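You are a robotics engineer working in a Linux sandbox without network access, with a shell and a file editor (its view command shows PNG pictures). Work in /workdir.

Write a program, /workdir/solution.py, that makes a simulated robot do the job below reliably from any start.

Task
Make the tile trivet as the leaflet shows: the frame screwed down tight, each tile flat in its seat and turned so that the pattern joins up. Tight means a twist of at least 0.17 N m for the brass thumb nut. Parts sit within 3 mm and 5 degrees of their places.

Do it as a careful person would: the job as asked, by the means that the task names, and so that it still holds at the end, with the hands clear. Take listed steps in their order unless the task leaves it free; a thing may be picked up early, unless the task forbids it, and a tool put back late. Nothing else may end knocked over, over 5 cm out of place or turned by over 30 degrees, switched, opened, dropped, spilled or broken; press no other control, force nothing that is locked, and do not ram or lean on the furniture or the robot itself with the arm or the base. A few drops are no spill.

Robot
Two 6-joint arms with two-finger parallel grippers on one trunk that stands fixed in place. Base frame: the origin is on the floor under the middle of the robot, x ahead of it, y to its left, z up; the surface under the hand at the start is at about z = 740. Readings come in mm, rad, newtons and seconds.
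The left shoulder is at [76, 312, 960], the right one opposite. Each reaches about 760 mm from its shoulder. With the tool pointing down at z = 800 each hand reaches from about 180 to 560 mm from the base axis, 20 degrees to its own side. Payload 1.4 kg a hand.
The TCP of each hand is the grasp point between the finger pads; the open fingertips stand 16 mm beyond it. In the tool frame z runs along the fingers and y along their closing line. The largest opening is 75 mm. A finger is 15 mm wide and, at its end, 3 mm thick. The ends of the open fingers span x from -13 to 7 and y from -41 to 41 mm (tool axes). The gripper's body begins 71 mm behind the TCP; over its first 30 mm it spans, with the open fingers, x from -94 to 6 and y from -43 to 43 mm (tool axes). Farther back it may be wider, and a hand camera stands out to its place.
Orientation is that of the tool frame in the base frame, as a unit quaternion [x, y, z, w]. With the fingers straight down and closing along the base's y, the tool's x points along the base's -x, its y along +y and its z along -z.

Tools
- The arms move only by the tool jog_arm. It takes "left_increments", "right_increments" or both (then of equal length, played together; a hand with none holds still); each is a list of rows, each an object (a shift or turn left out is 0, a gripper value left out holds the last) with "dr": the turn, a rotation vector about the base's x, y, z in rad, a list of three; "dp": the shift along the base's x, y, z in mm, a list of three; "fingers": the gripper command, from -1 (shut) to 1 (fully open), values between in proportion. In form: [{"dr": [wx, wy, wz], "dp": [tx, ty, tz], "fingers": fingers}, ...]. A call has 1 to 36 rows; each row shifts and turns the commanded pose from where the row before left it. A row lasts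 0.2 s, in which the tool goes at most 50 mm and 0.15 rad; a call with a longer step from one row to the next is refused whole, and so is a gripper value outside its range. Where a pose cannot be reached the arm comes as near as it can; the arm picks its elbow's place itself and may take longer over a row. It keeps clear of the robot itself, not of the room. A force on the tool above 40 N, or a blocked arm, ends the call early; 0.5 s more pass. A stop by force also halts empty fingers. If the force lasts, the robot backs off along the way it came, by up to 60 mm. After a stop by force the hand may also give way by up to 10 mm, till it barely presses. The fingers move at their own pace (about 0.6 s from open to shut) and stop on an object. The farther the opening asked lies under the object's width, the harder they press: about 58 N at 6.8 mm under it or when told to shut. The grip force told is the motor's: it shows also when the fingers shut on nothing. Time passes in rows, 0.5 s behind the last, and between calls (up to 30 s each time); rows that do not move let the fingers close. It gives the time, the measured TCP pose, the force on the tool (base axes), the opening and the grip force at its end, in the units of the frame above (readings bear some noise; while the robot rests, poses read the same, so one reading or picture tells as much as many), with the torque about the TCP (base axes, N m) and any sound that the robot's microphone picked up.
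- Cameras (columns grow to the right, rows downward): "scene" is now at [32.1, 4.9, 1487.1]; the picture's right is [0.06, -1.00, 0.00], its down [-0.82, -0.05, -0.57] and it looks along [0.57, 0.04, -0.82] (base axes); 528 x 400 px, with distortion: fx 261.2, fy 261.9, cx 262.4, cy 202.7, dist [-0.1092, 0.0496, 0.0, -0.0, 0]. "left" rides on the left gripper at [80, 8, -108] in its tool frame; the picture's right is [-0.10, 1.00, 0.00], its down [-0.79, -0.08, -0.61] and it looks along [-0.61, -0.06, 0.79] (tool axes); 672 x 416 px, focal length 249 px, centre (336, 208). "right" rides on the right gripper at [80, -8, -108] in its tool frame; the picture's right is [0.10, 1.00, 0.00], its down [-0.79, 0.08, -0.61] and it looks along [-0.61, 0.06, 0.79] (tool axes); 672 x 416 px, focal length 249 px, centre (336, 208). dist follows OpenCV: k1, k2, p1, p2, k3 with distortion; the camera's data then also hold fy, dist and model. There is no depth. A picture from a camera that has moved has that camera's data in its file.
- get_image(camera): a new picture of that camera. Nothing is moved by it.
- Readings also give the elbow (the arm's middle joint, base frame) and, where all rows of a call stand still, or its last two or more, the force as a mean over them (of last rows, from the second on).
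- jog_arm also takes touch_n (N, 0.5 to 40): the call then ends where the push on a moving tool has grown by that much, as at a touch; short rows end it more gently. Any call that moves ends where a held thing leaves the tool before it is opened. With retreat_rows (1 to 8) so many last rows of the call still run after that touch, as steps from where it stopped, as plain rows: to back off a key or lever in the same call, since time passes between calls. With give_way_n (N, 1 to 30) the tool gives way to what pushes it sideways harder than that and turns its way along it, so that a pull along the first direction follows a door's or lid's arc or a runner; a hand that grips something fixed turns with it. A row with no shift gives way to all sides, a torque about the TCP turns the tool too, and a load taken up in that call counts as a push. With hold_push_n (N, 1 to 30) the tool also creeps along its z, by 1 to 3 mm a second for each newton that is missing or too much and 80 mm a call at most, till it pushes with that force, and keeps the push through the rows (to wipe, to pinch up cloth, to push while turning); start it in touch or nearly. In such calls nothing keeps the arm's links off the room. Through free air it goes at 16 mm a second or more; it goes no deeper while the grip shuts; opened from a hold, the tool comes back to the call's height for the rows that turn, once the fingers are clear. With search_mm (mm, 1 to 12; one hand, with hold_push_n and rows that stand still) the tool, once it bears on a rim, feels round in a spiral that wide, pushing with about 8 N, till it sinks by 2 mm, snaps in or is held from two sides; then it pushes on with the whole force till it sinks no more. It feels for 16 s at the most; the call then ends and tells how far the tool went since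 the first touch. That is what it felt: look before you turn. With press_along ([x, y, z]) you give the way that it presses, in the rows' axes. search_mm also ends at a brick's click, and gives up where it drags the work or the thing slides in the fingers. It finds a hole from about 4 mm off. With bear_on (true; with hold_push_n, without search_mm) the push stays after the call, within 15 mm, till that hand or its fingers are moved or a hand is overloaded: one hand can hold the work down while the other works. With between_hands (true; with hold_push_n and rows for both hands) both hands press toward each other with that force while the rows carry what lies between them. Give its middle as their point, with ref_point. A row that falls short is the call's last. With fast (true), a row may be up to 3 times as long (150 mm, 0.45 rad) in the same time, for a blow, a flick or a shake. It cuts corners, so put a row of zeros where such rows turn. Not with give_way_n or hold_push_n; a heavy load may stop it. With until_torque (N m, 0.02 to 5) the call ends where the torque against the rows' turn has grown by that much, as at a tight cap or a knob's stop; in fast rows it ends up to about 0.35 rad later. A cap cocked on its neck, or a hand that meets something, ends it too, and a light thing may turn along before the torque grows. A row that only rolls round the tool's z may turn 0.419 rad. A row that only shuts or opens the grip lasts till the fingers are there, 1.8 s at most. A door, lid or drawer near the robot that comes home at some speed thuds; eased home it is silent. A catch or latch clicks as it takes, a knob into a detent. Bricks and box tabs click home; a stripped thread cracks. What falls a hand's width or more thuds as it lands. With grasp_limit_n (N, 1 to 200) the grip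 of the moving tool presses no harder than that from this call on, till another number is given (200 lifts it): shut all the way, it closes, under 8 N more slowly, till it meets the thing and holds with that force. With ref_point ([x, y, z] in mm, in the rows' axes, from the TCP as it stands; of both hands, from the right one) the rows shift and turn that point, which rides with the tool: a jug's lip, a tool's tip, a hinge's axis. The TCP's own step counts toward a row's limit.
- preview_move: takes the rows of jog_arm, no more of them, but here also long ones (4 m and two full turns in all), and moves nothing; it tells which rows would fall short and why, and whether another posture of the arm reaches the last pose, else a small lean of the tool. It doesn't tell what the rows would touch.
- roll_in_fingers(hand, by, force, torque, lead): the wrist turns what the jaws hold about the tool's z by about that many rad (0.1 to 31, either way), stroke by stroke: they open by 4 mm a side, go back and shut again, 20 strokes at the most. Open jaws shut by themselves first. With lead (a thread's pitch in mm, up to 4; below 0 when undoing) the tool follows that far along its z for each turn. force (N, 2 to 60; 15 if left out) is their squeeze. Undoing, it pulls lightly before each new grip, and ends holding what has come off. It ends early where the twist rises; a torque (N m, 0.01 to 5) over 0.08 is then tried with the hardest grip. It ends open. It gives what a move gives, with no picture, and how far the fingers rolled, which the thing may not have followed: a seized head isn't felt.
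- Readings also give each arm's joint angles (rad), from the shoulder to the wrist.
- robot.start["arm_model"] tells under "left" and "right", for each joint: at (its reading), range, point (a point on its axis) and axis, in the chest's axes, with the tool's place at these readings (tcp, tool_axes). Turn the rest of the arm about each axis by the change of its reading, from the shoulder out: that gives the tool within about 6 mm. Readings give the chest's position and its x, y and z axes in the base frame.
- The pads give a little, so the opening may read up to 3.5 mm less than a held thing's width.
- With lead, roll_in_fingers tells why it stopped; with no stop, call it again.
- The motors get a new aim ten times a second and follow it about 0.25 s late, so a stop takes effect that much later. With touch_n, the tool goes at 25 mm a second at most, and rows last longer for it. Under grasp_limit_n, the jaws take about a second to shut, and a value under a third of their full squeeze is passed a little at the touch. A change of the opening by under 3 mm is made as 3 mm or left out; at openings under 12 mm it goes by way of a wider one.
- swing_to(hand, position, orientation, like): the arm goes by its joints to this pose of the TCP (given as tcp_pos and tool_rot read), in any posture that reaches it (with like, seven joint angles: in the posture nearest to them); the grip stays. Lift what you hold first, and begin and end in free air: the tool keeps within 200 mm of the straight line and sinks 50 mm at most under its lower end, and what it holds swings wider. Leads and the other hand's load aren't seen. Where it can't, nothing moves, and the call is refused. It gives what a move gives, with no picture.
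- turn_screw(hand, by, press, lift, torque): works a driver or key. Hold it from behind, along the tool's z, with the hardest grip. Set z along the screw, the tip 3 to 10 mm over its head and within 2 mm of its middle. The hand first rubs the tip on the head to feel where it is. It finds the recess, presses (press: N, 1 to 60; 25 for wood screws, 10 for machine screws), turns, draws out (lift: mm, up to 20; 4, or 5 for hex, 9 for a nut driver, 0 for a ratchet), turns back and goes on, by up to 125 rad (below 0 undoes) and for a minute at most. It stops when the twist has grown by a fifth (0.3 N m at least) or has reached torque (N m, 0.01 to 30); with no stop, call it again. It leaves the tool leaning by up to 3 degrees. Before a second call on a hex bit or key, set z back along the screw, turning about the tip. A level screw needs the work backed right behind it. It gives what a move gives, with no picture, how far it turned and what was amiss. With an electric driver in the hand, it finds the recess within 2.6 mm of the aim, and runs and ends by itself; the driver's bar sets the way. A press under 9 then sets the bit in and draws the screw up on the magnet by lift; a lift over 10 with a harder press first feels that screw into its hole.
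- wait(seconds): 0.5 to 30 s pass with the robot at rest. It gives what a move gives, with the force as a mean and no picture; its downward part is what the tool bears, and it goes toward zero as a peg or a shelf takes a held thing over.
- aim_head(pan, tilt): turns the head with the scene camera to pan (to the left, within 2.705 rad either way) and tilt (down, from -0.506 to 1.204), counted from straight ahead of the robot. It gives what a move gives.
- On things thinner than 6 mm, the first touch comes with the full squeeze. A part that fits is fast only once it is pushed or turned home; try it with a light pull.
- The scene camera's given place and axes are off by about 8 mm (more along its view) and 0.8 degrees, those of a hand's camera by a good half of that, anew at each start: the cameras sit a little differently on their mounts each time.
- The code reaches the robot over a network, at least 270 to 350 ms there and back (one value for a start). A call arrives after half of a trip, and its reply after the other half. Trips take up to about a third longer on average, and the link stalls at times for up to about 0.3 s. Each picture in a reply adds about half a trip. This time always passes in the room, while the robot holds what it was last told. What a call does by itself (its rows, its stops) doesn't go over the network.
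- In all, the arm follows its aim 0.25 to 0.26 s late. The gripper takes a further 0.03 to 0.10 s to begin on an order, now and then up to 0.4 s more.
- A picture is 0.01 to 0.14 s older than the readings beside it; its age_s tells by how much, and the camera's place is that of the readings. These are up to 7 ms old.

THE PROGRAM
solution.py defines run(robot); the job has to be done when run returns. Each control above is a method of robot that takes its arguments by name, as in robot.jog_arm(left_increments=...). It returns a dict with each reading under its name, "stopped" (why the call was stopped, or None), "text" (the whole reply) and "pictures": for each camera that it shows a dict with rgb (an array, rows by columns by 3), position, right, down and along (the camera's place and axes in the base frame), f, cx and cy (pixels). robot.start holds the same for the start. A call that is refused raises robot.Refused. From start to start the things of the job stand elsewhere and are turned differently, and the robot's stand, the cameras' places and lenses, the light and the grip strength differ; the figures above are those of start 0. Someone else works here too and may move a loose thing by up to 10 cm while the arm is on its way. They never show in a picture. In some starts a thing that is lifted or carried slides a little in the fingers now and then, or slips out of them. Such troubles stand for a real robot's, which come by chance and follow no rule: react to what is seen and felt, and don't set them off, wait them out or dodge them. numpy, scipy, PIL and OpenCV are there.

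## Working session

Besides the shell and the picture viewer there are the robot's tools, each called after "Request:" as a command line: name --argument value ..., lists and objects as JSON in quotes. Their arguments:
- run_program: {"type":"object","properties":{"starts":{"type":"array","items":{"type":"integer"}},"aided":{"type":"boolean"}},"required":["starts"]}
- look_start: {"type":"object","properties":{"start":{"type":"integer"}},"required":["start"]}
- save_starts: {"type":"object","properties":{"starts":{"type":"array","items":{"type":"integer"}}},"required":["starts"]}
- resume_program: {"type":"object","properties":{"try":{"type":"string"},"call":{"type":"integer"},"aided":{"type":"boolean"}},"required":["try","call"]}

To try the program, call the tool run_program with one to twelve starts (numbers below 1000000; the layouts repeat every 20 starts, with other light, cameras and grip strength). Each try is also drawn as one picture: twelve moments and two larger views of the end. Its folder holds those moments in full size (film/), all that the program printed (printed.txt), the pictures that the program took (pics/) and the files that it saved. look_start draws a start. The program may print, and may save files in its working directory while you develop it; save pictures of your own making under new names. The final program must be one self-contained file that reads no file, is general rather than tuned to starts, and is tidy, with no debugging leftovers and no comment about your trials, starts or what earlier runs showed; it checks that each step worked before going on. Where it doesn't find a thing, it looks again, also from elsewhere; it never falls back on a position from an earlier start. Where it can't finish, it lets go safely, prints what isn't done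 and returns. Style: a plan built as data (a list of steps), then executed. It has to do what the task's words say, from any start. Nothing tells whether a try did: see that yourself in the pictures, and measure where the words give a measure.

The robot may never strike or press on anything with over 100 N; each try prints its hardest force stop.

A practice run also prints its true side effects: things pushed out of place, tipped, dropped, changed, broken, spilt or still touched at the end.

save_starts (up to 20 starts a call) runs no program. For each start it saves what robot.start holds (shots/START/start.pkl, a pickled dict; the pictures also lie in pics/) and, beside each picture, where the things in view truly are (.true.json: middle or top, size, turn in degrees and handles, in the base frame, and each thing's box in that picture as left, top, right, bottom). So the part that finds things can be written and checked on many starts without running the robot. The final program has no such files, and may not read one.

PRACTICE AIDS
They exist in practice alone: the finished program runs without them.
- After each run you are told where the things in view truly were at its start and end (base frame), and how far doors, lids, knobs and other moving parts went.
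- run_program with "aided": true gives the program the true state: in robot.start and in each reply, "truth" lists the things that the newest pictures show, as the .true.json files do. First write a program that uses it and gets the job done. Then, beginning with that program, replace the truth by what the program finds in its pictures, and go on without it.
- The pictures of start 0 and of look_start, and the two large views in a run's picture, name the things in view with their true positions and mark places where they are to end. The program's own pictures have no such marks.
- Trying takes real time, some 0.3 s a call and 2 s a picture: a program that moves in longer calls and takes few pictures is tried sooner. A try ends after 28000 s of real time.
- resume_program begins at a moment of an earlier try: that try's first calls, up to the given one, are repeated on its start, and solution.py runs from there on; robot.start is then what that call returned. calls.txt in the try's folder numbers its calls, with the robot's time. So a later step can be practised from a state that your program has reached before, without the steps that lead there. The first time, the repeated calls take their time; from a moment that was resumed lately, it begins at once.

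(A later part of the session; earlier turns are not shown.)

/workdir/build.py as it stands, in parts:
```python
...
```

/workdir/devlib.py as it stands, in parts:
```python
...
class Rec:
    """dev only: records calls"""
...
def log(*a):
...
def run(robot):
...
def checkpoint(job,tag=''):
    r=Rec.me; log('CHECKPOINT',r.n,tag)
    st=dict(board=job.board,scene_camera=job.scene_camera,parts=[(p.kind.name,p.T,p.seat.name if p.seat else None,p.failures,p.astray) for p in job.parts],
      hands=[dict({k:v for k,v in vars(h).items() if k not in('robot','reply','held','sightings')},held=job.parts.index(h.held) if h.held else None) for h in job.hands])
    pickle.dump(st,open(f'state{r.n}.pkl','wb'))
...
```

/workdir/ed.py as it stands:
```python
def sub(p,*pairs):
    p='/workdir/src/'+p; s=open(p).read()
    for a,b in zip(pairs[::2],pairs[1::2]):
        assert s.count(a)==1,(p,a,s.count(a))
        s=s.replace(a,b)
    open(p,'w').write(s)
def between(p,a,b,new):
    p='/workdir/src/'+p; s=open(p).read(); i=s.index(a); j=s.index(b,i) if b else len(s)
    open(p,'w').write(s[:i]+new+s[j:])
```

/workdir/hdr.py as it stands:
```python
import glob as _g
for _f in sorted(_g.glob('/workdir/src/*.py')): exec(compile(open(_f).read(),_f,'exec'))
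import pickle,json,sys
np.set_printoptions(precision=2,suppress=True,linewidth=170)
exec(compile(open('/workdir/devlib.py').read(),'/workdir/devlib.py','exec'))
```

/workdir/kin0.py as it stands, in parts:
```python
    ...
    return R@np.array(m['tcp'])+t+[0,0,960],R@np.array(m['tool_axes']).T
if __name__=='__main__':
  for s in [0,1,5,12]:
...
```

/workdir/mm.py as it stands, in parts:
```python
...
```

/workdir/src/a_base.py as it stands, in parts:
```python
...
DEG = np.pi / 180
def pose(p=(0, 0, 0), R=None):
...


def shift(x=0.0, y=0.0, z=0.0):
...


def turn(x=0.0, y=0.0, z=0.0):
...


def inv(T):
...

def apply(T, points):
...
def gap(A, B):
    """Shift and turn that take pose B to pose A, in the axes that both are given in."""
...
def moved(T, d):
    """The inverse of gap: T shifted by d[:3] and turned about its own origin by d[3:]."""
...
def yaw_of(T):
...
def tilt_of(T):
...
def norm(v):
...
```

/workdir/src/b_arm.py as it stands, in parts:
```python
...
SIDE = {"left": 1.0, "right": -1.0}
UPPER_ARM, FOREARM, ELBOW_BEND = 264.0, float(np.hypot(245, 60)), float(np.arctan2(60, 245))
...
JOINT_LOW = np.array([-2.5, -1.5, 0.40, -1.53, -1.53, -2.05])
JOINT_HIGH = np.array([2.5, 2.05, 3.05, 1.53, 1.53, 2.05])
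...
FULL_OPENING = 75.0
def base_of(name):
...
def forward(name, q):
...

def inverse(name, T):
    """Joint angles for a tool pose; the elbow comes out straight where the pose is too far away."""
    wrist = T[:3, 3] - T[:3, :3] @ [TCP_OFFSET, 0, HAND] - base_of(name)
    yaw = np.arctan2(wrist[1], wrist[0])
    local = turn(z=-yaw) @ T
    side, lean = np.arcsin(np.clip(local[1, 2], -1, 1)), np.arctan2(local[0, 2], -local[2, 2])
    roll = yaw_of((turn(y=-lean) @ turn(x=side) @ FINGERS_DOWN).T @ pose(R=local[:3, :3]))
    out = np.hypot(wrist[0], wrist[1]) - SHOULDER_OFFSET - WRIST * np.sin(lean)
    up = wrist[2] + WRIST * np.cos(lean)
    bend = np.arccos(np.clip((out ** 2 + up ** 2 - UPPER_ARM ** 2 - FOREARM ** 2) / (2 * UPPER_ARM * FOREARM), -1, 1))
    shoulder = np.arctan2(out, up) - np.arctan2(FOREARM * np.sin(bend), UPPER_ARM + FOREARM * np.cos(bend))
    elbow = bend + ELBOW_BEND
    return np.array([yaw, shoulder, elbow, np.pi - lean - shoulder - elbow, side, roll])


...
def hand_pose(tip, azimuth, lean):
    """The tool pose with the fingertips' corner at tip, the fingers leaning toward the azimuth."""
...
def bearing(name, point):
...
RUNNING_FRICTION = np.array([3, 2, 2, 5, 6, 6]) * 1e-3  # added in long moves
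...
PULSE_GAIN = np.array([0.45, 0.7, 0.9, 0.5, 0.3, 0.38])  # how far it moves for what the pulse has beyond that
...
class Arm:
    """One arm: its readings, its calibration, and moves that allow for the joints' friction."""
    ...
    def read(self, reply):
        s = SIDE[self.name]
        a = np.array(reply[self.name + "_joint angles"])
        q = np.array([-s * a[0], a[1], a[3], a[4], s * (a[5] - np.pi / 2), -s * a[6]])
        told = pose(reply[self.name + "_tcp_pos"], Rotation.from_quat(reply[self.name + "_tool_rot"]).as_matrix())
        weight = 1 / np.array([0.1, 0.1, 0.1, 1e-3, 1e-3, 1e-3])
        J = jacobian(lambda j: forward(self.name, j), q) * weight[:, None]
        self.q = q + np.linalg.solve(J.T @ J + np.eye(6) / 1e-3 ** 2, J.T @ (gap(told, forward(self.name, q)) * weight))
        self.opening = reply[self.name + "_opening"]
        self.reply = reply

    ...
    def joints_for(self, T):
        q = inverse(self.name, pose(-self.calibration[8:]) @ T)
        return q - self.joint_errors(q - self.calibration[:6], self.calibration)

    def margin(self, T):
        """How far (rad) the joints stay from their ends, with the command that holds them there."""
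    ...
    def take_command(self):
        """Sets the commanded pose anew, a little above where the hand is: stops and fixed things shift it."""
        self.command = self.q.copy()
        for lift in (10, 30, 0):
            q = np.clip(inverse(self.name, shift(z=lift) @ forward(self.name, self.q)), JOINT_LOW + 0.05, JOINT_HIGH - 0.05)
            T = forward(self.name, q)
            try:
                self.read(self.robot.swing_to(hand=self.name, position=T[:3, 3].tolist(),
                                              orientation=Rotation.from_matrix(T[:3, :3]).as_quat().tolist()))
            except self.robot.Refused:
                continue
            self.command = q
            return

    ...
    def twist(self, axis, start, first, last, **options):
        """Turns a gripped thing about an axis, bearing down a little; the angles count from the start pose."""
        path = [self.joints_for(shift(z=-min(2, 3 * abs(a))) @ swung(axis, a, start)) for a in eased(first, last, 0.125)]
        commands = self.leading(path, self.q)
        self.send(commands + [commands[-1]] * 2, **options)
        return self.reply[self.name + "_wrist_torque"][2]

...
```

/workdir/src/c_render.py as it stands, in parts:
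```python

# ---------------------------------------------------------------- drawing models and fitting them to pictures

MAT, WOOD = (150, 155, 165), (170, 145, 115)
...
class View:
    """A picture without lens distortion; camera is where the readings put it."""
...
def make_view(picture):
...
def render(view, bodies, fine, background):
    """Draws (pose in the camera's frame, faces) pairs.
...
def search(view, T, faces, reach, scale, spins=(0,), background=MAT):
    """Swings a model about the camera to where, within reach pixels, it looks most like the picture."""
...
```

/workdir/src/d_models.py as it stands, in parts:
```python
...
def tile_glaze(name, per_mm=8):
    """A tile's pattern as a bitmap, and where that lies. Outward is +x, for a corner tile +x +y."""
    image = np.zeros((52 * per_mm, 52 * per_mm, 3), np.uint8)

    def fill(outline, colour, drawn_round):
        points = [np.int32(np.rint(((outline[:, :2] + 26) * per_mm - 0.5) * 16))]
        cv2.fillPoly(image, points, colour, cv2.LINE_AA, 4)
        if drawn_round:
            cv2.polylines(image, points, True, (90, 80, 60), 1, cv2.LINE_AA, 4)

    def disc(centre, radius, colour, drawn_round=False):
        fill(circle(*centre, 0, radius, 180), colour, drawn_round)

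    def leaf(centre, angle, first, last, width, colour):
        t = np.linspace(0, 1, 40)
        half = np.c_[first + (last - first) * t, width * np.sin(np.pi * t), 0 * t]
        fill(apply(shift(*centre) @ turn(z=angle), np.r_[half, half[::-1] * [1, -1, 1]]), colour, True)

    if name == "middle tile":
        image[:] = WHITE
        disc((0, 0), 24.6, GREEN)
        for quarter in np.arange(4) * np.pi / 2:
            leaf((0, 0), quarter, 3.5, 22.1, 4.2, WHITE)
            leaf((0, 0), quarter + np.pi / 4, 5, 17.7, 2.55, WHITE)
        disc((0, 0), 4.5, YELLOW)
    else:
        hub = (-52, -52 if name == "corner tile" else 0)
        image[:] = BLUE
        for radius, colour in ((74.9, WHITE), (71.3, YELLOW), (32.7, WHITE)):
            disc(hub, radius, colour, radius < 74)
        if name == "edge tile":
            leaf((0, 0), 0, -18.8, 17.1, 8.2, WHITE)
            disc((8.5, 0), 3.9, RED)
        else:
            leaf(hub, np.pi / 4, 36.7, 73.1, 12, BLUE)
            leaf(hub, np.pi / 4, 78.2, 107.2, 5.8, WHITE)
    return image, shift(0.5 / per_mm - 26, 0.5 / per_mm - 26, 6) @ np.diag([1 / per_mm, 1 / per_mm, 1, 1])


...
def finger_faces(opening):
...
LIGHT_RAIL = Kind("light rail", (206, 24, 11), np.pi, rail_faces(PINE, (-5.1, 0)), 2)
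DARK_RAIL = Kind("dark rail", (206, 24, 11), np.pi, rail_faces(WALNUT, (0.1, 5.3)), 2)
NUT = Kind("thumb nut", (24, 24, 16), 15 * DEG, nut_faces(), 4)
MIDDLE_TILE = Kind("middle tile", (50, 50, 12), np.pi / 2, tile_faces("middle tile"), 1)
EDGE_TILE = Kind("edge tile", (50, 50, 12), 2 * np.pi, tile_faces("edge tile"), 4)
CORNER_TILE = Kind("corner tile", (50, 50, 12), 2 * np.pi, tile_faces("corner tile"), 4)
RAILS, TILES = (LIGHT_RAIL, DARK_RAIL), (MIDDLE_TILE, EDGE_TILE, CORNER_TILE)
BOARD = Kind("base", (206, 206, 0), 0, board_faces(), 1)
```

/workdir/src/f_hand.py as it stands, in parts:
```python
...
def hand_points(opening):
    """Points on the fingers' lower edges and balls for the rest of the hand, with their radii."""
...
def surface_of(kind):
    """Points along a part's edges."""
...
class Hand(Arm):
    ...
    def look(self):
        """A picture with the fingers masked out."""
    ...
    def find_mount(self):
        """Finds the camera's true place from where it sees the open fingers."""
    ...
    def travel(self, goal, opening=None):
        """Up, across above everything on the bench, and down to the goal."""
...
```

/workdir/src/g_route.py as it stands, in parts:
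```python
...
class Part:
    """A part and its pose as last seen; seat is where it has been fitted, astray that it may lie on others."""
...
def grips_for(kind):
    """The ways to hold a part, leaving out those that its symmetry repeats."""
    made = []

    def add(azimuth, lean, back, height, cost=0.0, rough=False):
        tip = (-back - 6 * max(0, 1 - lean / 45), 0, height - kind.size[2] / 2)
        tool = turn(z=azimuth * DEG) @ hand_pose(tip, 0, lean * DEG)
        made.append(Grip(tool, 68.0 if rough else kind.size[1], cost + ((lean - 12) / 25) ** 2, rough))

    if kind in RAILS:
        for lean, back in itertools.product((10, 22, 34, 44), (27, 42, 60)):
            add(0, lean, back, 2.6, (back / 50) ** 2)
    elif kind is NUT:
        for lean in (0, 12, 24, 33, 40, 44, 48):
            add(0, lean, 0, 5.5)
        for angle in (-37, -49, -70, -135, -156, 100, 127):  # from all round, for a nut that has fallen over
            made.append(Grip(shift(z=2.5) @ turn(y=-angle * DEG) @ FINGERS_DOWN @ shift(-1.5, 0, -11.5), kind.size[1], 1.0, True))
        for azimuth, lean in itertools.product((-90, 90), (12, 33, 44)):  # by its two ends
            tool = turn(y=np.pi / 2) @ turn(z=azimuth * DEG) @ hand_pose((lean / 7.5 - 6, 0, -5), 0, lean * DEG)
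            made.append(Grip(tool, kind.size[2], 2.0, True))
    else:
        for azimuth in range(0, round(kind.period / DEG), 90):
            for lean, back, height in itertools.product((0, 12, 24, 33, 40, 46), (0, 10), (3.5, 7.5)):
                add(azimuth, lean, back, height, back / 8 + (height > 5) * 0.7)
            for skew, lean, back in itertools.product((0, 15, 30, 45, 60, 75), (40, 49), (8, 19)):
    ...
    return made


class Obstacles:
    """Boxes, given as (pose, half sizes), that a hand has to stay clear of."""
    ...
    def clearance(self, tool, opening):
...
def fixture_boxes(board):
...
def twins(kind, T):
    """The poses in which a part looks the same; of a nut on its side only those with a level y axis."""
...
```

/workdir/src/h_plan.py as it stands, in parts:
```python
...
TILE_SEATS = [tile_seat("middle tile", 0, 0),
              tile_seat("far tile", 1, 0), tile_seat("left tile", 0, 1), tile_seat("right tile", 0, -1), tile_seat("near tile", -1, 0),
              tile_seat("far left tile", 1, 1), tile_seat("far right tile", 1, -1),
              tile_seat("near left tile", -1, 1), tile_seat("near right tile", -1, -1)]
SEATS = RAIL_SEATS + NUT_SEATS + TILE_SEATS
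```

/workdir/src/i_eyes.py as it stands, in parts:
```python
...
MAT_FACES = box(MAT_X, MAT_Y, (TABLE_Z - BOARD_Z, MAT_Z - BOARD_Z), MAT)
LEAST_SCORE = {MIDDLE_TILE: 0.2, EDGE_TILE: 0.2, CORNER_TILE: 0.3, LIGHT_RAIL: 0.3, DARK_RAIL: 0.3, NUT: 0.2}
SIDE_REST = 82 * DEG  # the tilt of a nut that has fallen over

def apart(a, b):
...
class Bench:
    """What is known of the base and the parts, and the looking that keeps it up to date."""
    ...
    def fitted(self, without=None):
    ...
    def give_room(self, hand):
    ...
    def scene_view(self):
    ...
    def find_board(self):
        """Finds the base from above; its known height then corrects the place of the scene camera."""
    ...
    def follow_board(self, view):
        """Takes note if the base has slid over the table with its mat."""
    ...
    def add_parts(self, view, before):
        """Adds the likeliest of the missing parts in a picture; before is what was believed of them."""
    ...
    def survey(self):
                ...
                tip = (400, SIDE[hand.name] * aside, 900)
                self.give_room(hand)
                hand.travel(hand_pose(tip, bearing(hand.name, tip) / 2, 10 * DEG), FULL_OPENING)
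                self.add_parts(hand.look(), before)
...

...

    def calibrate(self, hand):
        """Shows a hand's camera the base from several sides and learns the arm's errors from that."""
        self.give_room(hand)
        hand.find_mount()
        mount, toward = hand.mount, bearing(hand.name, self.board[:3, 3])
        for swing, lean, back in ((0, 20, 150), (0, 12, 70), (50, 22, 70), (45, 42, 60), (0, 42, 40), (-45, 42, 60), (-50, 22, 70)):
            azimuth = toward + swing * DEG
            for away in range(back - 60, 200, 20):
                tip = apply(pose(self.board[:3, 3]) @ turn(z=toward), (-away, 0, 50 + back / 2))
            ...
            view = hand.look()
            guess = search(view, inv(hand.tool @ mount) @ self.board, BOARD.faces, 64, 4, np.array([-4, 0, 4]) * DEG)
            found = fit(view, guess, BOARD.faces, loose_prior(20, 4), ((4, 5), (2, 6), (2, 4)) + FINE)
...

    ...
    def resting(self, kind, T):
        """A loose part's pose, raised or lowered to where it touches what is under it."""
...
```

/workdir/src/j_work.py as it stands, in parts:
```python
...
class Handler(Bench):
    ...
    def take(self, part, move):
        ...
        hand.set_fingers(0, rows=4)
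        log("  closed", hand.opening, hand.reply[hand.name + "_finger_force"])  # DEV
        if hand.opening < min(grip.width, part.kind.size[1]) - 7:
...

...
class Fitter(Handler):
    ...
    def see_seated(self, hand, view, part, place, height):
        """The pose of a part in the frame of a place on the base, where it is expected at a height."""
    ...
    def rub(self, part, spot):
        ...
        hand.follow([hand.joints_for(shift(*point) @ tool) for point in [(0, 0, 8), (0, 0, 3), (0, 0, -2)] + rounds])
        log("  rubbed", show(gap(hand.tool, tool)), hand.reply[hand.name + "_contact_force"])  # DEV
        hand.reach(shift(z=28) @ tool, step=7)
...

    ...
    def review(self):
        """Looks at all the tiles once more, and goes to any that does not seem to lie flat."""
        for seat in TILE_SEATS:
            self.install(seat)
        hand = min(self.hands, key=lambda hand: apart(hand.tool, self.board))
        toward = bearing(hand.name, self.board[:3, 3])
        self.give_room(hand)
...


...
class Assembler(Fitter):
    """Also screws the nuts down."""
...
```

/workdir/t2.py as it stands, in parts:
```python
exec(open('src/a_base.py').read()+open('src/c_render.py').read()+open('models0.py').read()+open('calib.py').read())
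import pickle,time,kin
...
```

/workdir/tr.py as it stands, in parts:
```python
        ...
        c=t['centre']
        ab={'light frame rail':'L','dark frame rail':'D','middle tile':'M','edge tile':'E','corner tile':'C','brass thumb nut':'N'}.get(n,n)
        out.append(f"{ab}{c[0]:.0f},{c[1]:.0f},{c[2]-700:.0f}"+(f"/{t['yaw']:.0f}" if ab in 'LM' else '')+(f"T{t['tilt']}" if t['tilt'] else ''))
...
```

```bash
cd /workdir; cat > mock.py <<'E'
"""kinematic mock of the robot for logic tests:  python3 mock.py START [drop_probability]"""
exec(open('hdr.py').read())
import os
Arm.lead=lambda self,q,d: 0*d
RUNNING_FRICTION[:]=0; PULSE_GAIN[:]=0.85
NAMES={'light frame rail':LIGHT_RAIL,'dark frame rail':DARK_RAIL,'middle tile':MIDDLE_TILE,'edge tile':EDGE_TILE,'corner tile':CORNER_TILE,'brass thumb nut':NUT}
class Mock:
    class Refused(Exception): pass
    def __init__(s,n,drop=0):
        s.rng=np.random.default_rng(n); s.drop=drop
        st=pickle.load(open(f'shots/{n}/start.pkl','rb')); s.start=st; s.t=0
        tr=json.load(open(f'shots/{n}/pics/000_scene.true.json')); tr=tr['things'] if isinstance(tr,dict) else tr
        s.board=shift(533,[t for t in tr if t['name'].startswith('light')][0]['centre'][1]+168,757)
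        s.B=Bench.__new__(Bench); s.B.board=s.board; s.B.parts=[]
        for t in tr:
            if t['name'] not in NAMES: continue
            k=NAMES[t['name']]; T=pose(t['centre'])@turn(z=t['yaw']*DEG)
            if t['tilt']>45: T=T@turn(y=-t['tilt']*DEG)
            s.B.parts.append(Part(k,s.B.resting(k,T)))
        while sum(p.kind is NUT for p in s.B.parts)<4:
            p=Part(NUT,s.B.resting(NUT,shift(s.rng.uniform(350,600),s.rng.uniform(-560,-470))))
            if all(apart(p.T,o.T)>60 for o in s.B.parts): s.B.parts.append(p)
        class R: start=st
        s.q={h:Arm(R,h).q for h in SIDE}; s.cmd={h:forward(h,s.q[h]) for h in SIDE}
        s.mount={h:inv(s.cmd[h])@make_view(st['pictures'][h]).camera for h in SIDE}
        s.open={h:75. for h in SIDE}; s.held={h:None for h in SIDE}; s.torque={h:0 for h in SIDE}; s.turned={}
        s.scene=make_view(st['pictures']['scene'])
    def reply(s,stopped=None):
        r=dict(stopped=stopped,time_s=s.t)
        for h,sg in SIDE.items():
            q=s.q[h]; T=forward(h,q)
            r.update({h+'_joint angles':[-sg*q[0],q[1],0,q[2],q[3],sg*q[4]+np.pi/2,-sg*q[5]],h+'_tcp_pos':T[:3,3],h+'_tool_rot':Rotation.from_matrix(T[:3,:3]).as_quat(),
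              h+'_opening':s.open[h],h+'_wrist_torque':[0,0,s.torque[h]],h+'_contact_force':[0,0,0],h+'_finger_force':0})
        return r
    def release(s,h):
        p,_=s.held[h]; s.held[h]=None
        if p.seat: return
        for seat in SEATS:
            G=s.board@seat.T
            if seat.kind is p.kind and apart(G,p.T)<4 and p.T[2,3]<G[2,3]+22:
                p.T=shift(z=seat.stop)@min(twins(p.kind,G),key=lambda T:norm(gap(T,p.T)[3:])); p.seat=seat; s.turned[p]=0
                if p.kind is not NUT and s.rng.random()<s.drop*3: p.T=p.T@shift(z=1.6)@turn(y=(3.2 if p.kind in TILES else 1.2)*DEG); log('MOCK hang')
                return
        T=p.T
        if p.kind is NUT and tilt_of(T)>35*DEG: T=pose(T[:3,3])@turn(z=np.arctan2(-T[1,2],-T[0,2]))@turn(y=-(SIDE_REST if tilt_of(T)<140*DEG else np.pi))
        else: T=pose(T[:3,3])@turn(z=yaw_of(T))
        p.T=s.B.resting(p.kind,T)
    def move(s,h):
        old=forward(h,s.q[h]); s.q[h]=np.clip(inverse(h,s.cmd[h]),JOINT_LOW,JOINT_HIGH); T=forward(h,s.q[h])
        if s.held[h]:
            p,hold=s.held[h]
            if p.seat:
                d=-yaw_of(T@inv(old)); s.turned[p]=min(s.turned[p]+d,5.5*2*np.pi+0.6); s.torque[h]=0.07+0.63*max(0,s.turned[p]-5.5*2*np.pi)
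                p.T=shift(z=max(0,5.5-s.turned[p]/2/np.pi))@s.board@p.seat.T
            else:
                p.T=T@hold
                if p.T[2,3]>805 and s.rng.random()<s.drop/12:
                    log('MOCK drop'); 
                    if p.kind is NUT: p.T=p.T@turn(z=s.rng.uniform(0,6))@turn(y=s.rng.choice([0,1.5,3.1]))
                    s.release(h); s.open[h]=0
        if not s.held[h]:
            pts,rad=hand_points(s.open[h]); 
            c=Obstacles(fixture_boxes(s.board)+[(p.T,np.array(p.kind.size)/2) for p in s.B.parts if p.kind is not NUT]).clearance(T,s.open[h])
            if s.open[h]<1 and c<0:
                for p in s.B.fitted():
                    if p.kind is not NUT: p.T=min(twins(p.kind,s.board@p.seat.T),key=lambda X:norm(gap(X,p.T)[3:]))
            elif c<-2.5: log('MOCK collision',round(c,1))
    def jog_arm(s,left_increments=None,right_increments=None,until_torque=None):
        h='left' if left_increments else 'right'; t0=s.torque[h]; s.t+=.9
        for row in left_increments or right_increments:
            assert norm(row['dp'])<=50 and norm(row['dr'])<=.15
            s.t+=.2; s.cmd[h]=moved(s.cmd[h],np.r_[row['dp'],row['dr']]); s.move(h)
            if 'fingers' in row:
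                want=(row['fingers']+1)*37.5; T=forward(h,s.q[h])
                if s.held[h] and want>s.open[h]: s.release(h); s.torque[h]=0
                if not s.held[h] and want<s.open[h]:
                    for p in s.B.parts:
                        L=inv(T)@p.T; local=apply(inv(p.T)@T,[0,0,13])
                        if want<1 and s.open[h]>20 and (np.abs(local)<np.array(p.kind.size)/2+[1,1,4]).all() and not(p.seat and p.kind is not NUT):
                            L[1,3]=0; s.held[h]=(p,L); want=np.ptp(apply(L,surface_of(p.kind))[:,1])-1; break
                if not(s.held[h] and want<s.open[h] and want<1): s.open[h]=want
            if until_torque and s.torque[h]-t0>until_torque: return s.reply('stopped at torque')
        return s.reply()
    def swing_to(s,hand,position,orientation):
        s.cmd[hand]=pose(position,Rotation.from_quat(orientation).as_matrix()); s.move(hand); s.t+=2; return s.reply()
    def aim_head(s,**k): return s.reply()
    def get_image(s,camera):
        s.t+=.7
        if camera=='scene': C=s.scene.camera; K=s.scene.K; shape=(400,528); extra=[]
        else: T=forward(camera,s.q[camera]); C=T@s.mount[camera]; K=np.array([[249,0,336],[0,249,208],[0,0,1.]]); shape=(416,672); extra=[(inv(C)@T,finger_faces(s.open[camera]))]
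        v=View(None,K,C,np.ones(shape,bool))
        img=render(v,[(inv(C)@s.board,BOARD.faces+MAT_FACES)]+[(inv(C)@p.T,p.kind.faces) for p in s.B.parts]+extra,2,WOOD)[0]
        img=(cv2.GaussianBlur(img,(0,0),.6)+s.rng.normal(0,2,img.shape)).clip(0,255).astype(np.uint8)
        s.last=img
        return dict(s.reply(),pictures={camera:dict(rgb=img,f=K[0,0],fy=K[1,1],cx=K[0,2],cy=K[1,2],position=C[:3,3],right=C[:3,0],down=C[:3,1],along=C[:3,2])})
if __name__=='__main__':
    n=int(sys.argv[1]); m=Mock(n,float(sys.argv[2]) if len(sys.argv)>2 else 0); os.makedirs(f'mock/{n}',exist_ok=True); os.chdir(f'mock/{n}')
    checkpoint=lambda job,tag='': (log('CHECKPOINT',tag,round(time.process_time())),open('log.txt','w').write('\n'.join(Rec.me.lines)))
    run(m); print(n,'seated',len(m.B.fitted()),'tight',sum(t>5.5*2*np.pi+.27 for t in m.turned.values()))
E
export OMP_NUM_THREADS=1 OPENBLAS_NUM_THREADS=1; (timeout 550 python3 mock.py 0 > o1.txt 2>&1 &) ; timeout 550 python3 mock.py 11 > o2.txt 2>&1; sleep 5; tail -20 o1.txt o2.txt
```

```text
tail: option used in invalid context -- 2
```

```bash
cd /workdir; tail -n 20 o1.txt; tail -n 20 o2.txt; grep -E "CHECKPOINT|TROUBLE|MOCK" mock/0/log.txt | tail -n 40
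```

```text
The trivet is made.
calls 913 time 1948.5000000002126 cpu 124
0 seated 17 tight 4
The trivet is made.
calls 966 time 2086.8000000002153 cpu 161
11 seated 17 tight 4
   4     7 CHECKPOINT raise the hands 1
   7    13 CHECKPOINT find the base 1
  22    42 CHECKPOINT calibrate the left hand 3
  38    77 CHECKPOINT calibrate the right hand 5
  40    84 CHECKPOINT fetch what lies behind the base 21
  59   120 CHECKPOINT put on the far rail 23
  82   164 CHECKPOINT put on the near rail 24
 109   208 CHECKPOINT put on the left rail 26
 136   248 CHECKPOINT put on the right rail 28
 172   324 CHECKPOINT put on the far left nut 40
 314   639 CHECKPOINT tighten the far left nut 46
 335   679 CHECKPOINT put on the far right nut 49
 498  1021 CHECKPOINT tighten the far right nut 55
 518  1057 CHECKPOINT put on the near left nut 57
 605  1302 CHECKPOINT tighten the near left nut 61
 626  1341 CHECKPOINT put on the near right nut 63
 712  1579 CHECKPOINT tighten the near right nut 67
 731  1619 CHECKPOINT lay the middle tile 69
 754  1663 CHECKPOINT lay the far tile 77
 778  1703 CHECKPOINT lay the left tile 85
 802  1742 CHECKPOINT lay the right tile 88
 826  1785 CHECKPOINT lay the near tile 90
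 846  1820 CHECKPOINT lay the far left tile 104
 866  1857 CHECKPOINT lay the far right tile 117
 886  1895 CHECKPOINT lay the near left tile 120
 906  1931 CHECKPOINT lay the near right tile 122
 908  1936 CHECKPOINT check that the tiles lie flat 124
 912  1943 CHECKPOINT let go 124
 913  1949 CHECKPOINT take the hands away 124
```

```bash
cd /workdir; python3 - <<'E'
exec(open('/workdir/ed.py').read())
sub('g_route.py','(0, 10), (3.5, 7.5)','(0, 10), (4.5, 7.5)')
E
export OMP_NUM_THREADS=1 OPENBLAS_NUM_THREADS=1; (for n in 1 5 7; do timeout 280 python3 mock.py $n; done > o1.txt 2>&1 &) ; for n in 17 9 16; do timeout 190 python3 mock.py $n; done > o2.txt 2>&1; cat o1.txt o2.txt; grep -E "TROUBLE|MOCK" mock/*/log.txt | cut -c1-150| uniq -c -f3 | head -40
```

```text
The trivet is made.
calls 989 time 2127.1000000001945 cpu 158
1 seated 17 tight 4
The trivet is made.
calls 1003 time 2160.7000000001735 cpu 175
5 seated 17 tight 4
The trivet is made.
calls 972 time 2089.4000000002106 cpu 131
17 seated 17 tight 4
The trivet is made.
calls 955 time 2041.7000000002276 cpu 122
16 seated 17 tight 4
      1 mock/1/log.txt: 984  2111 MOCK collision -5.4
      2 mock/1/log.txt: 984  2111 MOCK collision -2.6
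      1 mock/11/log.txt: 962  2074 MOCK collision -9.9
      1 mock/11/log.txt: 965  2079 MOCK collision -4.9
      1 mock/11/log.txt: 965  2079 MOCK collision -4.4
      1 mock/11/log.txt: 965  2079 MOCK collision -5.1
```

```bash
cd /workdir; grep -E "TAKE|CHECKPOINT|MOCK|RUB|odd|ASIDE" mock/11/log.txt | cut -c1-150 | sed -n '12,34p'; tail -n 22 mock/11/log.txt | cut -c1-150; tail -n 3 mock/9/log.txt; cat o1.txt; grep -E "TAKE" mock/1/log.txt | cut -c1-150
```

```text
 108   199 TAKE dark rail right lean10 side0 az0 tip[-31.7   0.   -2.9] final cost3.3
 135   239 CHECKPOINT put on the right rail 29
 135   239 TAKE thumb nut right lean48 side0 az-30 tip[ 0.   0.  -2.5] final cost6.0
 155   276 CHECKPOINT put on the far left nut 32
 319   629 CHECKPOINT tighten the far left nut 39
 319   629 TAKE thumb nut right lean33 side0 az-15 tip[-1.6  0.  -2.5] final cost3.7
 322   640   odd 0.63 1.0 82
 335   667 TAKE thumb nut right lean33 side0 az-30 tip[-1.6  0.  -2.5] final cost3.7
 355   705 CHECKPOINT put on the far right nut 46
 497  1020 CHECKPOINT tighten the far right nut 51
 497  1020 TAKE thumb nut right lean24 side0 az-75 tip[-2.8  0.  -2.5] final cost3.3
 499  1028   odd 0.77 1.0 82
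 513  1057 TAKE thumb nut right lean44 side0 az135 tip[-0.1  0.  -2.5] final cost4.7
 533  1095 CHECKPOINT put on the near left nut 57
 620  1339 CHECKPOINT tighten the near left nut 61
 620  1339 TAKE thumb nut left lean44 side0 az45 tip[-0.1  0.  -2.5] final cost4.8
 640  1373 CHECKPOINT put on the near right nut 63
 727  1619 CHECKPOINT tighten the near right nut 67
 727  1619 TAKE middle tile right lean33 side0 az60 tip[-1.6  0.  -2.5] final cost3.7
 745  1651 CHECKPOINT lay the middle tile 68
 745  1651 TAKE edge tile left lean40 side0 az-90 tip[-0.7  0.  -2.5] final cost4.9
 770  1699 CHECKPOINT lay the far tile 81
 770  1699 TAKE edge tile left lean33 side0 az-15 tip[ 1.6 -0.  -2.5] final cost3.8
 950  2053   at [-1.9 -0.7 14.7 | 0.0 -0.0 0.0] hold [5.4 0.0 18.2] 0.93
 950  2053      miss [-0.1  0.  -0.   0.1  0.1 -0. ]
 952  2056   at [0.1 -2.2 7.8 | -0.4 -0.6 -0.0] hold [5.4 0.0 18.2] 0.93
 957  2064   seated [0.0 -0.1 0.0 | -0.0 0.0 0.0] height 0.1 1.0 
 957  2064 CHECKPOINT lay the near right tile 159
 959  2069   seated [-0.1 0.0 0.0 | 0.0 0.0 -0.0] height 0.1 1.0 
 959  2069   seated [-0.0 -0.0 0.0 | -0.0 -0.0 -0.1] height 0.0 1.0 
 959  2069   seated [-0.0 -0.1 -0.1 | -0.1 0.0 -0.0] height -0.1 1.0 
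 959  2069   seated [-0.0 -0.0 -0.0 | 0.1 -0.0 0.1] height 0.0 1.0 
 959  2069   seated [0.0 -0.0 0.0 | 0.0 0.0 -0.0] height 0.0 1.0 
 959  2069   seated [0.0 -0.0 -0.0 | -0.1 -0.0 -0.0] height 0.0 1.0 
 959  2069   seated [-0.0 -0.0 -0.0 | 0.0 -0.0 -0.0] height 0.0 1.0 
 959  2069   seated [0.0 0.0 0.0 | 0.1 -0.3 0.1] height 0.2 1.0 
 959  2069   seated [0.0 -0.1 0.0 | 0.0 -0.0 -0.0] height 0.1 1.0 
 959  2069 CHECKPOINT check that the tiles lie flat 161
 962  2074 MOCK collision -9.9
 965  2079 CHECKPOINT let go 161
 965  2079 MOCK collision -4.9
 965  2079 MOCK collision -4.4
 965  2079 MOCK collision -5.1
 966  2087 CHECKPOINT take the hands away 161
 966  2087 cpu 161
 938  2034   at [-0.7 -2.7 7.7 | -0.7 -0.3 -0.0] hold [4.0 0.0 18.5] 0.98
 943  2042   seated [-0.0 0.0 -0.0 | 0.0 0.0 0.0] height -0.0 1.0 
 943  2042 CHECKPOINT lay the far right tile 174The trivet is made.
calls 989 time 2127.1000000001945 cpu 158
1 seated 17 tight 4
The trivet is made.
calls 1003 time 2160.7000000001735 cpu 175
5 seated 17 tight 4
  40    85 TAKE edge tile right lean49 side0 az30 tip[ 5.7 -5.7 -2. ] rough to [ 330. -240.] cost9.8
  56   122 TAKE light rail right lean34 side0 az0 tip[-28.5   0.   -2.9] final cost7.7
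  75   156 TAKE light rail right lean10 side0 az0 tip[-31.7   0.   -2.9] final cost3.4
  97   194 TAKE dark rail right lean22 side0 az0 tip[-30.1   0.   -2.9] final cost3.6
 124   237 TAKE dark rail right lean10 side0 az0 tip[-31.7   0.   -2.9] final cost3.3
 151   277 TAKE thumb nut right lean44 side0 az-30 tip[-0.1  0.  -2.5] final cost4.7
 363   710 TAKE thumb nut right lean33 side0 az-45 tip[-1.6  0.  -2.5] final cost3.7
 519  1056 TAKE thumb nut right lean12 side0 az-30 tip[-4.4  0.  -2.5] final cost3.0
 626  1335 TAKE thumb nut right lean40 side0 az-15 tip[-0.7  0.  -2.5] final cost4.3
 733  1615 TAKE middle tile right lean33 side0 az90 tip[-1.6  0.  -1.5] final cost3.7
 735  1620 TAKE middle tile right lean33 side0 az4 tip[-1.6  0.  -1.5] final cost3.7
 753  1652 TAKE edge tile right lean33 side0 az-45 tip[-1.6  0.  -1.5] final cost3.8
 775  1691 TAKE edge tile left lean40 side0 az0 tip[ 0.7 -0.  -1.5] final cost4.5
 800  1738 TAKE edge tile left lean12 side0 az-45 tip[ 4.4 -0.  -1.5] to [330. -60.] cost6.2
 815  1770 TAKE edge tile right lean12 side0 az-0 tip[ 4.4 -0.  -1.5] final cost3.2
 840  1819 TAKE edge tile left lean12 side0 az90 tip[-4.4  0.  -1.5] to [290.   0.] cost6.1
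 857  1860 TAKE edge tile right lean12 side0 az90 tip[ 4.4 -0.  -1.5] final cost3.0
 882  1909 TAKE corner tile left lean40 side0 az60 tip[-0.7  0.   1.5] final cost8.7
 903  1952 TAKE corner tile left lean12 side0 az0 tip[-0.  -4.4 -1.5] to [330. -60.] cost10.3
 918  1983 TAKE corner tile right lean24 side0 az-0 tip[-0.  -2.8  1.5] final cost7.3
 939  2028 TAKE corner tile left lean24 side0 az0 tip[ 2.8 -0.   1.5] final cost7.3
 960  2069 TAKE corner tile left lean40 side0 az-45 tip[-0.  -0.7  1.5] final cost8.9
```

```bash
cd /workdir; python3 - <<'E'
exec(open('/workdir/ed.py').read())
sub('a_base.py','''def inverse(name, T):
    """Joint angles for a tool pose; the elbow comes out straight where the pose is too far away."""''','''def inverse(name, T, least_elbow=ELBOW_BEND):
    """Joint angles for a tool pose; where that is too far away, the arm points at it with the elbow at its least."""''',
'''    shoulder = np.arctan2(out, up) -''','''    bend = max(bend, least_elbow - ELBOW_BEND)
    shoulder = np.arctan2(out, up) -''')
sub('b_arm.py','''        q = inverse(self.name, pose(-self.calibration[8:]) @ T)
        return q -''','''        q = inverse(self.name, pose(-self.calibration[8:]) @ T, JOINT_LOW[2] + self.calibration[2] + self.calibration[7])
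        return q -''',
'''            q = np.clip(inverse(self.name, shift(z=lift) @ forward(self.name, self.q)), JOINT_LOW + 0.05, JOINT_HIGH - 0.05)
''','''            q = inverse(self.name, shift(z=lift) @ forward(self.name, self.q), JOINT_LOW[2] + 0.05)
            q = np.clip(q, JOINT_LOW + 0.05, JOINT_HIGH - 0.05)
''')
sub('i_eyes.py','''    def calibrate(self, hand):
''','''    def overlook(self, hand, swing, lean, away, height):
        """A view of the whole base from before it, swung round and leaning by so many degrees."""
        toward = bearing(hand.name, self.board[:3, 3])
        for back in range(away, 200, 20):
            tip = apply(pose(self.board[:3, 3]) @ turn(z=toward), (-back, 0, height))
            goal = hand_pose(tip, toward + swing * DEG, lean * DEG)
            if hand.margin(goal) > 0.12:
                break
        self.give_room(hand)
        hand.travel(goal, FULL_OPENING)
        return hand.look()

    def calibrate(self, hand):
''')
between('i_eyes.py','''        self.give_room(hand)
        hand.find_mount()''','''            guess = search(view, inv(hand.tool @ mount)''','''        hand.find_mount()
        mount = hand.mount
        for swing, lean, away, height in VIEWPOINTS:
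            view = self.overlook(hand, swing, lean, away, height)
''')
sub('i_eyes.py','SIDE_REST = 82','''VIEWPOINTS = ((0, 20, 80, 125), (0, 12, 0, 85), (50, 22, 4, 85), (45, 42, -6, 80), (0, 42, -30, 70), (-45, 42, -6, 80), (-50, 22, 4, 85))
SIDE_REST = 82''')
between('j_work.py','''        hand = min(self.hands, key=lambda hand: apart(hand.tool, self.board))
        toward''','''        for seat in TILE_SEATS:
            at, agree = self.see_seated(hand, view''','''        hand = min(self.hands, key=lambda hand: norm(self.board[:3, 3] - base_of(hand.name)))
        view, doubtful = self.overlook(hand, 0, 12, 60, 70), []
''')
E
grep -n "def calibrate(self, hand)" -A18 src/i_eyes.py; export OMP_NUM_THREADS=1 OPENBLAS_NUM_THREADS=1; (timeout 400 python3 mock.py 3 0.1 > o1.txt 2>&1 &) ; timeout 400 python3 mock.py 2 0.1 > o2.txt 2>&1; sleep 20; cat o1.txt o2.txt;  grep -E "TROUBLE|MOCK|RUB|ASIDE|DROPP|Error" mock/[23]/log.txt | cut -c1-150| uniq -c -f3 | head -60
```

```text
152:    def calibrate(self, hand):
153-        """Shows a hand's camera the base from several sides and learns the arm's errors from that."""
154-        self.give_room(hand)
155-        hand.find_mount()
156-        mount, toward = hand.mount, bearing(hand.name, self.board[:3, 3])
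157-        for swing, lean, back in ((0, 20, 150), (0, 12, 70), (50, 22, 70), (45, 42, 60), (0, 42, 40), (-45, 42, 60), (-50, 22, 70)):
158-            azimuth = toward + swing * DEG
159-            for away in range(back - 60, 200, 20):
160-                tip = apply(pose(self.board[:3, 3]) @ turn(z=toward), (-away, 0, 50 + back / 2))
161-                goal = hand_pose(tip + [10 * np.cos(azimuth), 10 * np.sin(azimuth), 0], azimuth, lean * DEG)
162-                if hand.margin(goal) > 0.12:
163-                    break
164-            hand.travel(goal)
165-            view = hand.look()
166-            guess = search(view, inv(hand.tool @ mount) @ self.board, BOARD.faces, 64, 4, np.array([-4, 0, 4]) * DEG)
167-            found = fit(view, guess, BOARD.faces, loose_prior(20, 4), ((4, 5), (2, 6), (2, 4)) + FINE)
168-            log("cal", hand.name, swing, lean, round(found.agree, 2), found.count, show(gap(hand.tool @ mount @ found.T, self.board)))  # DEV
169-            if found.agree > 0.7:
170-                hand.sightings.append((hand.q, found))
The trivet is made.
calls 1004 time 2160.600000000175 cpu 172
7 seated 17 tight 4
Could not lay the left tile: the edge tile is not to be seen in the fingers.
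The trivet is made.
calls 964 time 2081.0000000002174 cpu 136
2 seated 17 tight 4
      1 mock/2/log.txt:  79   159 MOCK hang
      1 mock/2/log.txt:  82   164 RUB right lean 8
      1 mock/2/log.txt: 767  1691 MOCK drop
      1 mock/2/log.txt: 769  1698 TROUBLE lay the left tile : the edge tile is not to be seen in the fingers 
      1 mock/2/log.txt: 770  1699 DROPPED edge tile [532.7  80.8 799.6]
      1 mock/2/log.txt: 798  1749 MOCK hang
      1 mock/2/log.txt: 801  1754 RUB left lean 16
      1 mock/2/log.txt: 843  1847 MOCK hang
      1 mock/2/log.txt: 846  1852 RUB right lean 24
      4 mock/3/log.txt:   0     0 MOCK collision -4.9
      1 mock/3/log.txt: 726  1588 MOCK drop
      1 mock/3/log.txt: 728  1593 TROUBLE lay the middle tile : the middle tile is not to be seen in the fingers 
      1 mock/3/log.txt: 731  1598 DROPPED middle tile [529.2 -75.  790.4]
      1 mock/3/log.txt: 841  1817 MOCK hang
      1 mock/3/log.txt: 844  1822 RUB right lean 16Traceback (most recent call last):
  File "<stdin>", line 2, in <module>
  File "<string>", line 4, in sub
AssertionError: ('/workdir/src/a_base.py', 'def inverse(name, T):\n    """Joint angles for a tool pose; the elbow comes out straight where the pose is too far away."""', 0)
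```

```bash
cd /workdir; python3 - <<'E'
exec(open('/workdir/ed.py').read())
sub('b_arm.py','''def inverse(name, T):
    """Joint angles for a tool pose; the elbow comes out straight where the pose is too far away."""''','''def inverse(name, T, least_elbow=ELBOW_BEND):
    """Joint angles for a tool pose; where that is too far away, the arm points at it with the elbow at its least."""''',
'''    shoulder = np.arctan2(out, up) -''','''    bend = max(bend, least_elbow - ELBOW_BEND)
    shoulder = np.arctan2(out, up) -''')
sub('b_arm.py','''        q = inverse(self.name, pose(-self.calibration[8:]) @ T)
        return q -''','''        q = inverse(self.name, pose(-self.calibration[8:]) @ T, JOINT_LOW[2] + self.calibration[2] + self.calibration[7])
        return q -''',
'''            q = np.clip(inverse(self.name, shift(z=lift) @ forward(self.name, self.q)), JOINT_LOW + 0.05, JOINT_HIGH - 0.05)
''','''            q = inverse(self.name, shift(z=lift) @ forward(self.name, self.q), JOINT_LOW[2] + 0.05)
            q = np.clip(q, JOINT_LOW + 0.05, JOINT_HIGH - 0.05)
''')
sub('i_eyes.py','''    def calibrate(self, hand):
''','''    def overlook(self, hand, swing, lean, away, height):
        """A view of the whole base from before it, swung round and leaning by so many degrees."""
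        toward = bearing(hand.name, self.board[:3, 3])
        for back in range(away, 200, 20):
            tip = apply(pose(self.board[:3, 3]) @ turn(z=toward), (-back, 0, height))
            goal = hand_pose(tip, toward + swing * DEG, lean * DEG)
            if hand.margin(goal) > 0.12:
                break
        self.give_room(hand)
        hand.travel(goal, FULL_OPENING)
        return hand.look()

    def calibrate(self, hand):
''')
between('i_eyes.py','''        self.give_room(hand)
        hand.find_mount()''','''            guess = search(view, inv(hand.tool @ mount)''','''        hand.find_mount()
        mount = hand.mount
        for swing, lean, away, height in VIEWPOINTS:
            view = self.overlook(hand, swing, lean, away, height)
''')
sub('i_eyes.py','SIDE_REST = 82','''VIEWPOINTS = ((0, 20, 80, 125), (0, 12, 0, 85), (50, 22, 4, 85), (45, 42, -6, 80), (0, 42, -30, 70), (-45, 42, -6, 80), (-50, 22, 4, 85))
SIDE_REST = 82''')
between('j_work.py','''        hand = min(self.hands, key=lambda hand: apart(hand.tool, self.board))
        toward''','''        for seat in TILE_SEATS:
            at, agree = self.see_seated(hand, view''','''        hand = min(self.hands, key=lambda hand: norm(self.board[:3, 3] - base_of(hand.name)))
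        view, doubtful = self.overlook(hand, 0, 12, 60, 70), []
''')
E
python3 build.py dev; cat > t.py <<'E'
# survey on the real start pictures
exec(open('hdr.py').read())
NAMES={'light frame rail':LIGHT_RAIL,'dark frame rail':DARK_RAIL,'middle tile':MIDDLE_TILE,'edge tile':EDGE_TILE,'corner tile':CORNER_TILE,'brass thumb nut':NUT}
for n in map(int,sys.argv[1:]):
    st=pickle.load(open(f'shots/{n}/start.pkl','rb'))
    tr=json.load(open(f'shots/{n}/pics/000_scene.true.json')); tr=tr['things'] if isinstance(tr,dict) else tr
    class R: start=st
    b=Assembler(R); b.scene_view=lambda: make_view(st['pictures']['scene'])
    b.find_board(); v=b.scene_view(); v.camera=b.scene_camera; B=b.board; b.follow_board(v); b.add_parts(v,[])
    off=B[:2,3]-[533,[t for t in tr if t['name'].startswith('light')][0]['centre'][1]+168]
    miss=[t['name'] for t in tr if t['name'] in NAMES and not any(p.kind is NAMES[t['name']] and norm(p.T[:2,3]-off-t['centre'][:2])<15 for p in b.parts)]
    extra=[(p.kind.name,p.T[:2,3].round()) for p in b.parts if not any(p.kind is NAMES.get(t['name']) and norm(p.T[:2,3]-off-t['centre'][:2])<15 for t in tr)]
    print(n,off,'moved' if apart(B,b.board)>0 else '',len(b.parts),miss,extra)
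E
export OMP_NUM_THREADS=1 OPENBLAS_NUM_THREADS=1; python3 t.py `seq 0 9` > o1.txt 2>&1 & python3 t.py `seq 10 19` > o2.txt 2>&1; wait; cat o1.txt o2.txt | sed 's/array//g'
```

```text
2245 lines
0 [11.3 11.5]  17 [] [('thumb nut', ([ 684., -405.]))]
1 [-5.5 -9.5]  14 ['middle tile', 'edge tile', 'corner tile', 'corner tile', 'brass thumb nut', 'brass thumb nut'] [('edge tile', ([ 486., -536.])), ('thumb nut', ([ 666., -367.])), ('thumb nut', ([ 262., -508.])), ('thumb nut', ([505., 110.]))]
2 [-2.9 14.7]  17 [] [('thumb nut', ([ 667., -450.]))]
3 [-12.8  -5.5]  17 [] [('thumb nut', ([ 590., -457.]))]
4 [-8.4 -5.5]  11 ['middle tile', 'edge tile', 'edge tile', 'corner tile', 'corner tile', 'corner tile'] [('thumb nut', ([ 616., -461.]))]
5 [8.6 3.3]  17 [] [('thumb nut', ([ 606., -449.]))]
6 [-3.9 -2.4]  13 ['middle tile', 'corner tile', 'corner tile', 'corner tile'] [('thumb nut', ([ 700., -245.]))]
7 [ 6.  -5.8]  17 [] [('thumb nut', ([ 688., -409.]))]
8 [-5.3 -6.5]  17 [] [('thumb nut', ([ 520., -438.]))]
9 [ 9.6 -2.7]  13 ['edge tile', 'edge tile', 'corner tile', 'corner tile'] [('thumb nut', ([ 668., -519.]))]
10 [12.3 -3.1]  17 ['light frame rail', 'dark frame rail', 'dark frame rail'] [('light rail', ([628., -28.])), ('dark rail', ([744., -73.])), ('dark rail', ([747., 138.])), ('thumb nut', ([ 670., -427.]))]
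11 [-0.9 15.7]  17 [] [('thumb nut', ([ 702., -437.]))]
12 [-10.7 -13.9]  15 ['edge tile', 'corner tile'] [('thumb nut', ([ 510., -397.]))]
13 [-17.8  -1.6]  17 [] [('thumb nut', ([ 656., -235.]))]
14 [-6.9  9.1]  13 ['middle tile', 'edge tile', 'edge tile', 'edge tile'] [('edge tile', ([ 673., -518.]))]
15 [-12.3  -5.9]  15 ['edge tile', 'corner tile'] [('thumb nut', ([ 688., -309.]))]
16 [7.8 4.4]  15 ['edge tile', 'edge tile'] [('thumb nut', ([ 678., -207.]))]
17 [ -6.5 -10.3]  17 [] [('thumb nut', ([ 626., -371.]))]
18 [ -8.2 -20. ]  13 ['edge tile', 'edge tile', 'corner tile', 'corner tile'] [('thumb nut', ([ 644., -275.]))]
19 [-10.7   8.2]  17 [] [('thumb nut', ([ 666., -319.]))]
```

```bash
cd /workdir; python3 mm.py v/o.png 2 1.3 shots/4/pics/000_scene.png shots/10/pics/000_scene.png shots/14/pics/000_scene.png shots/1/pics/000_scene.png
```

```text
(no output)
```

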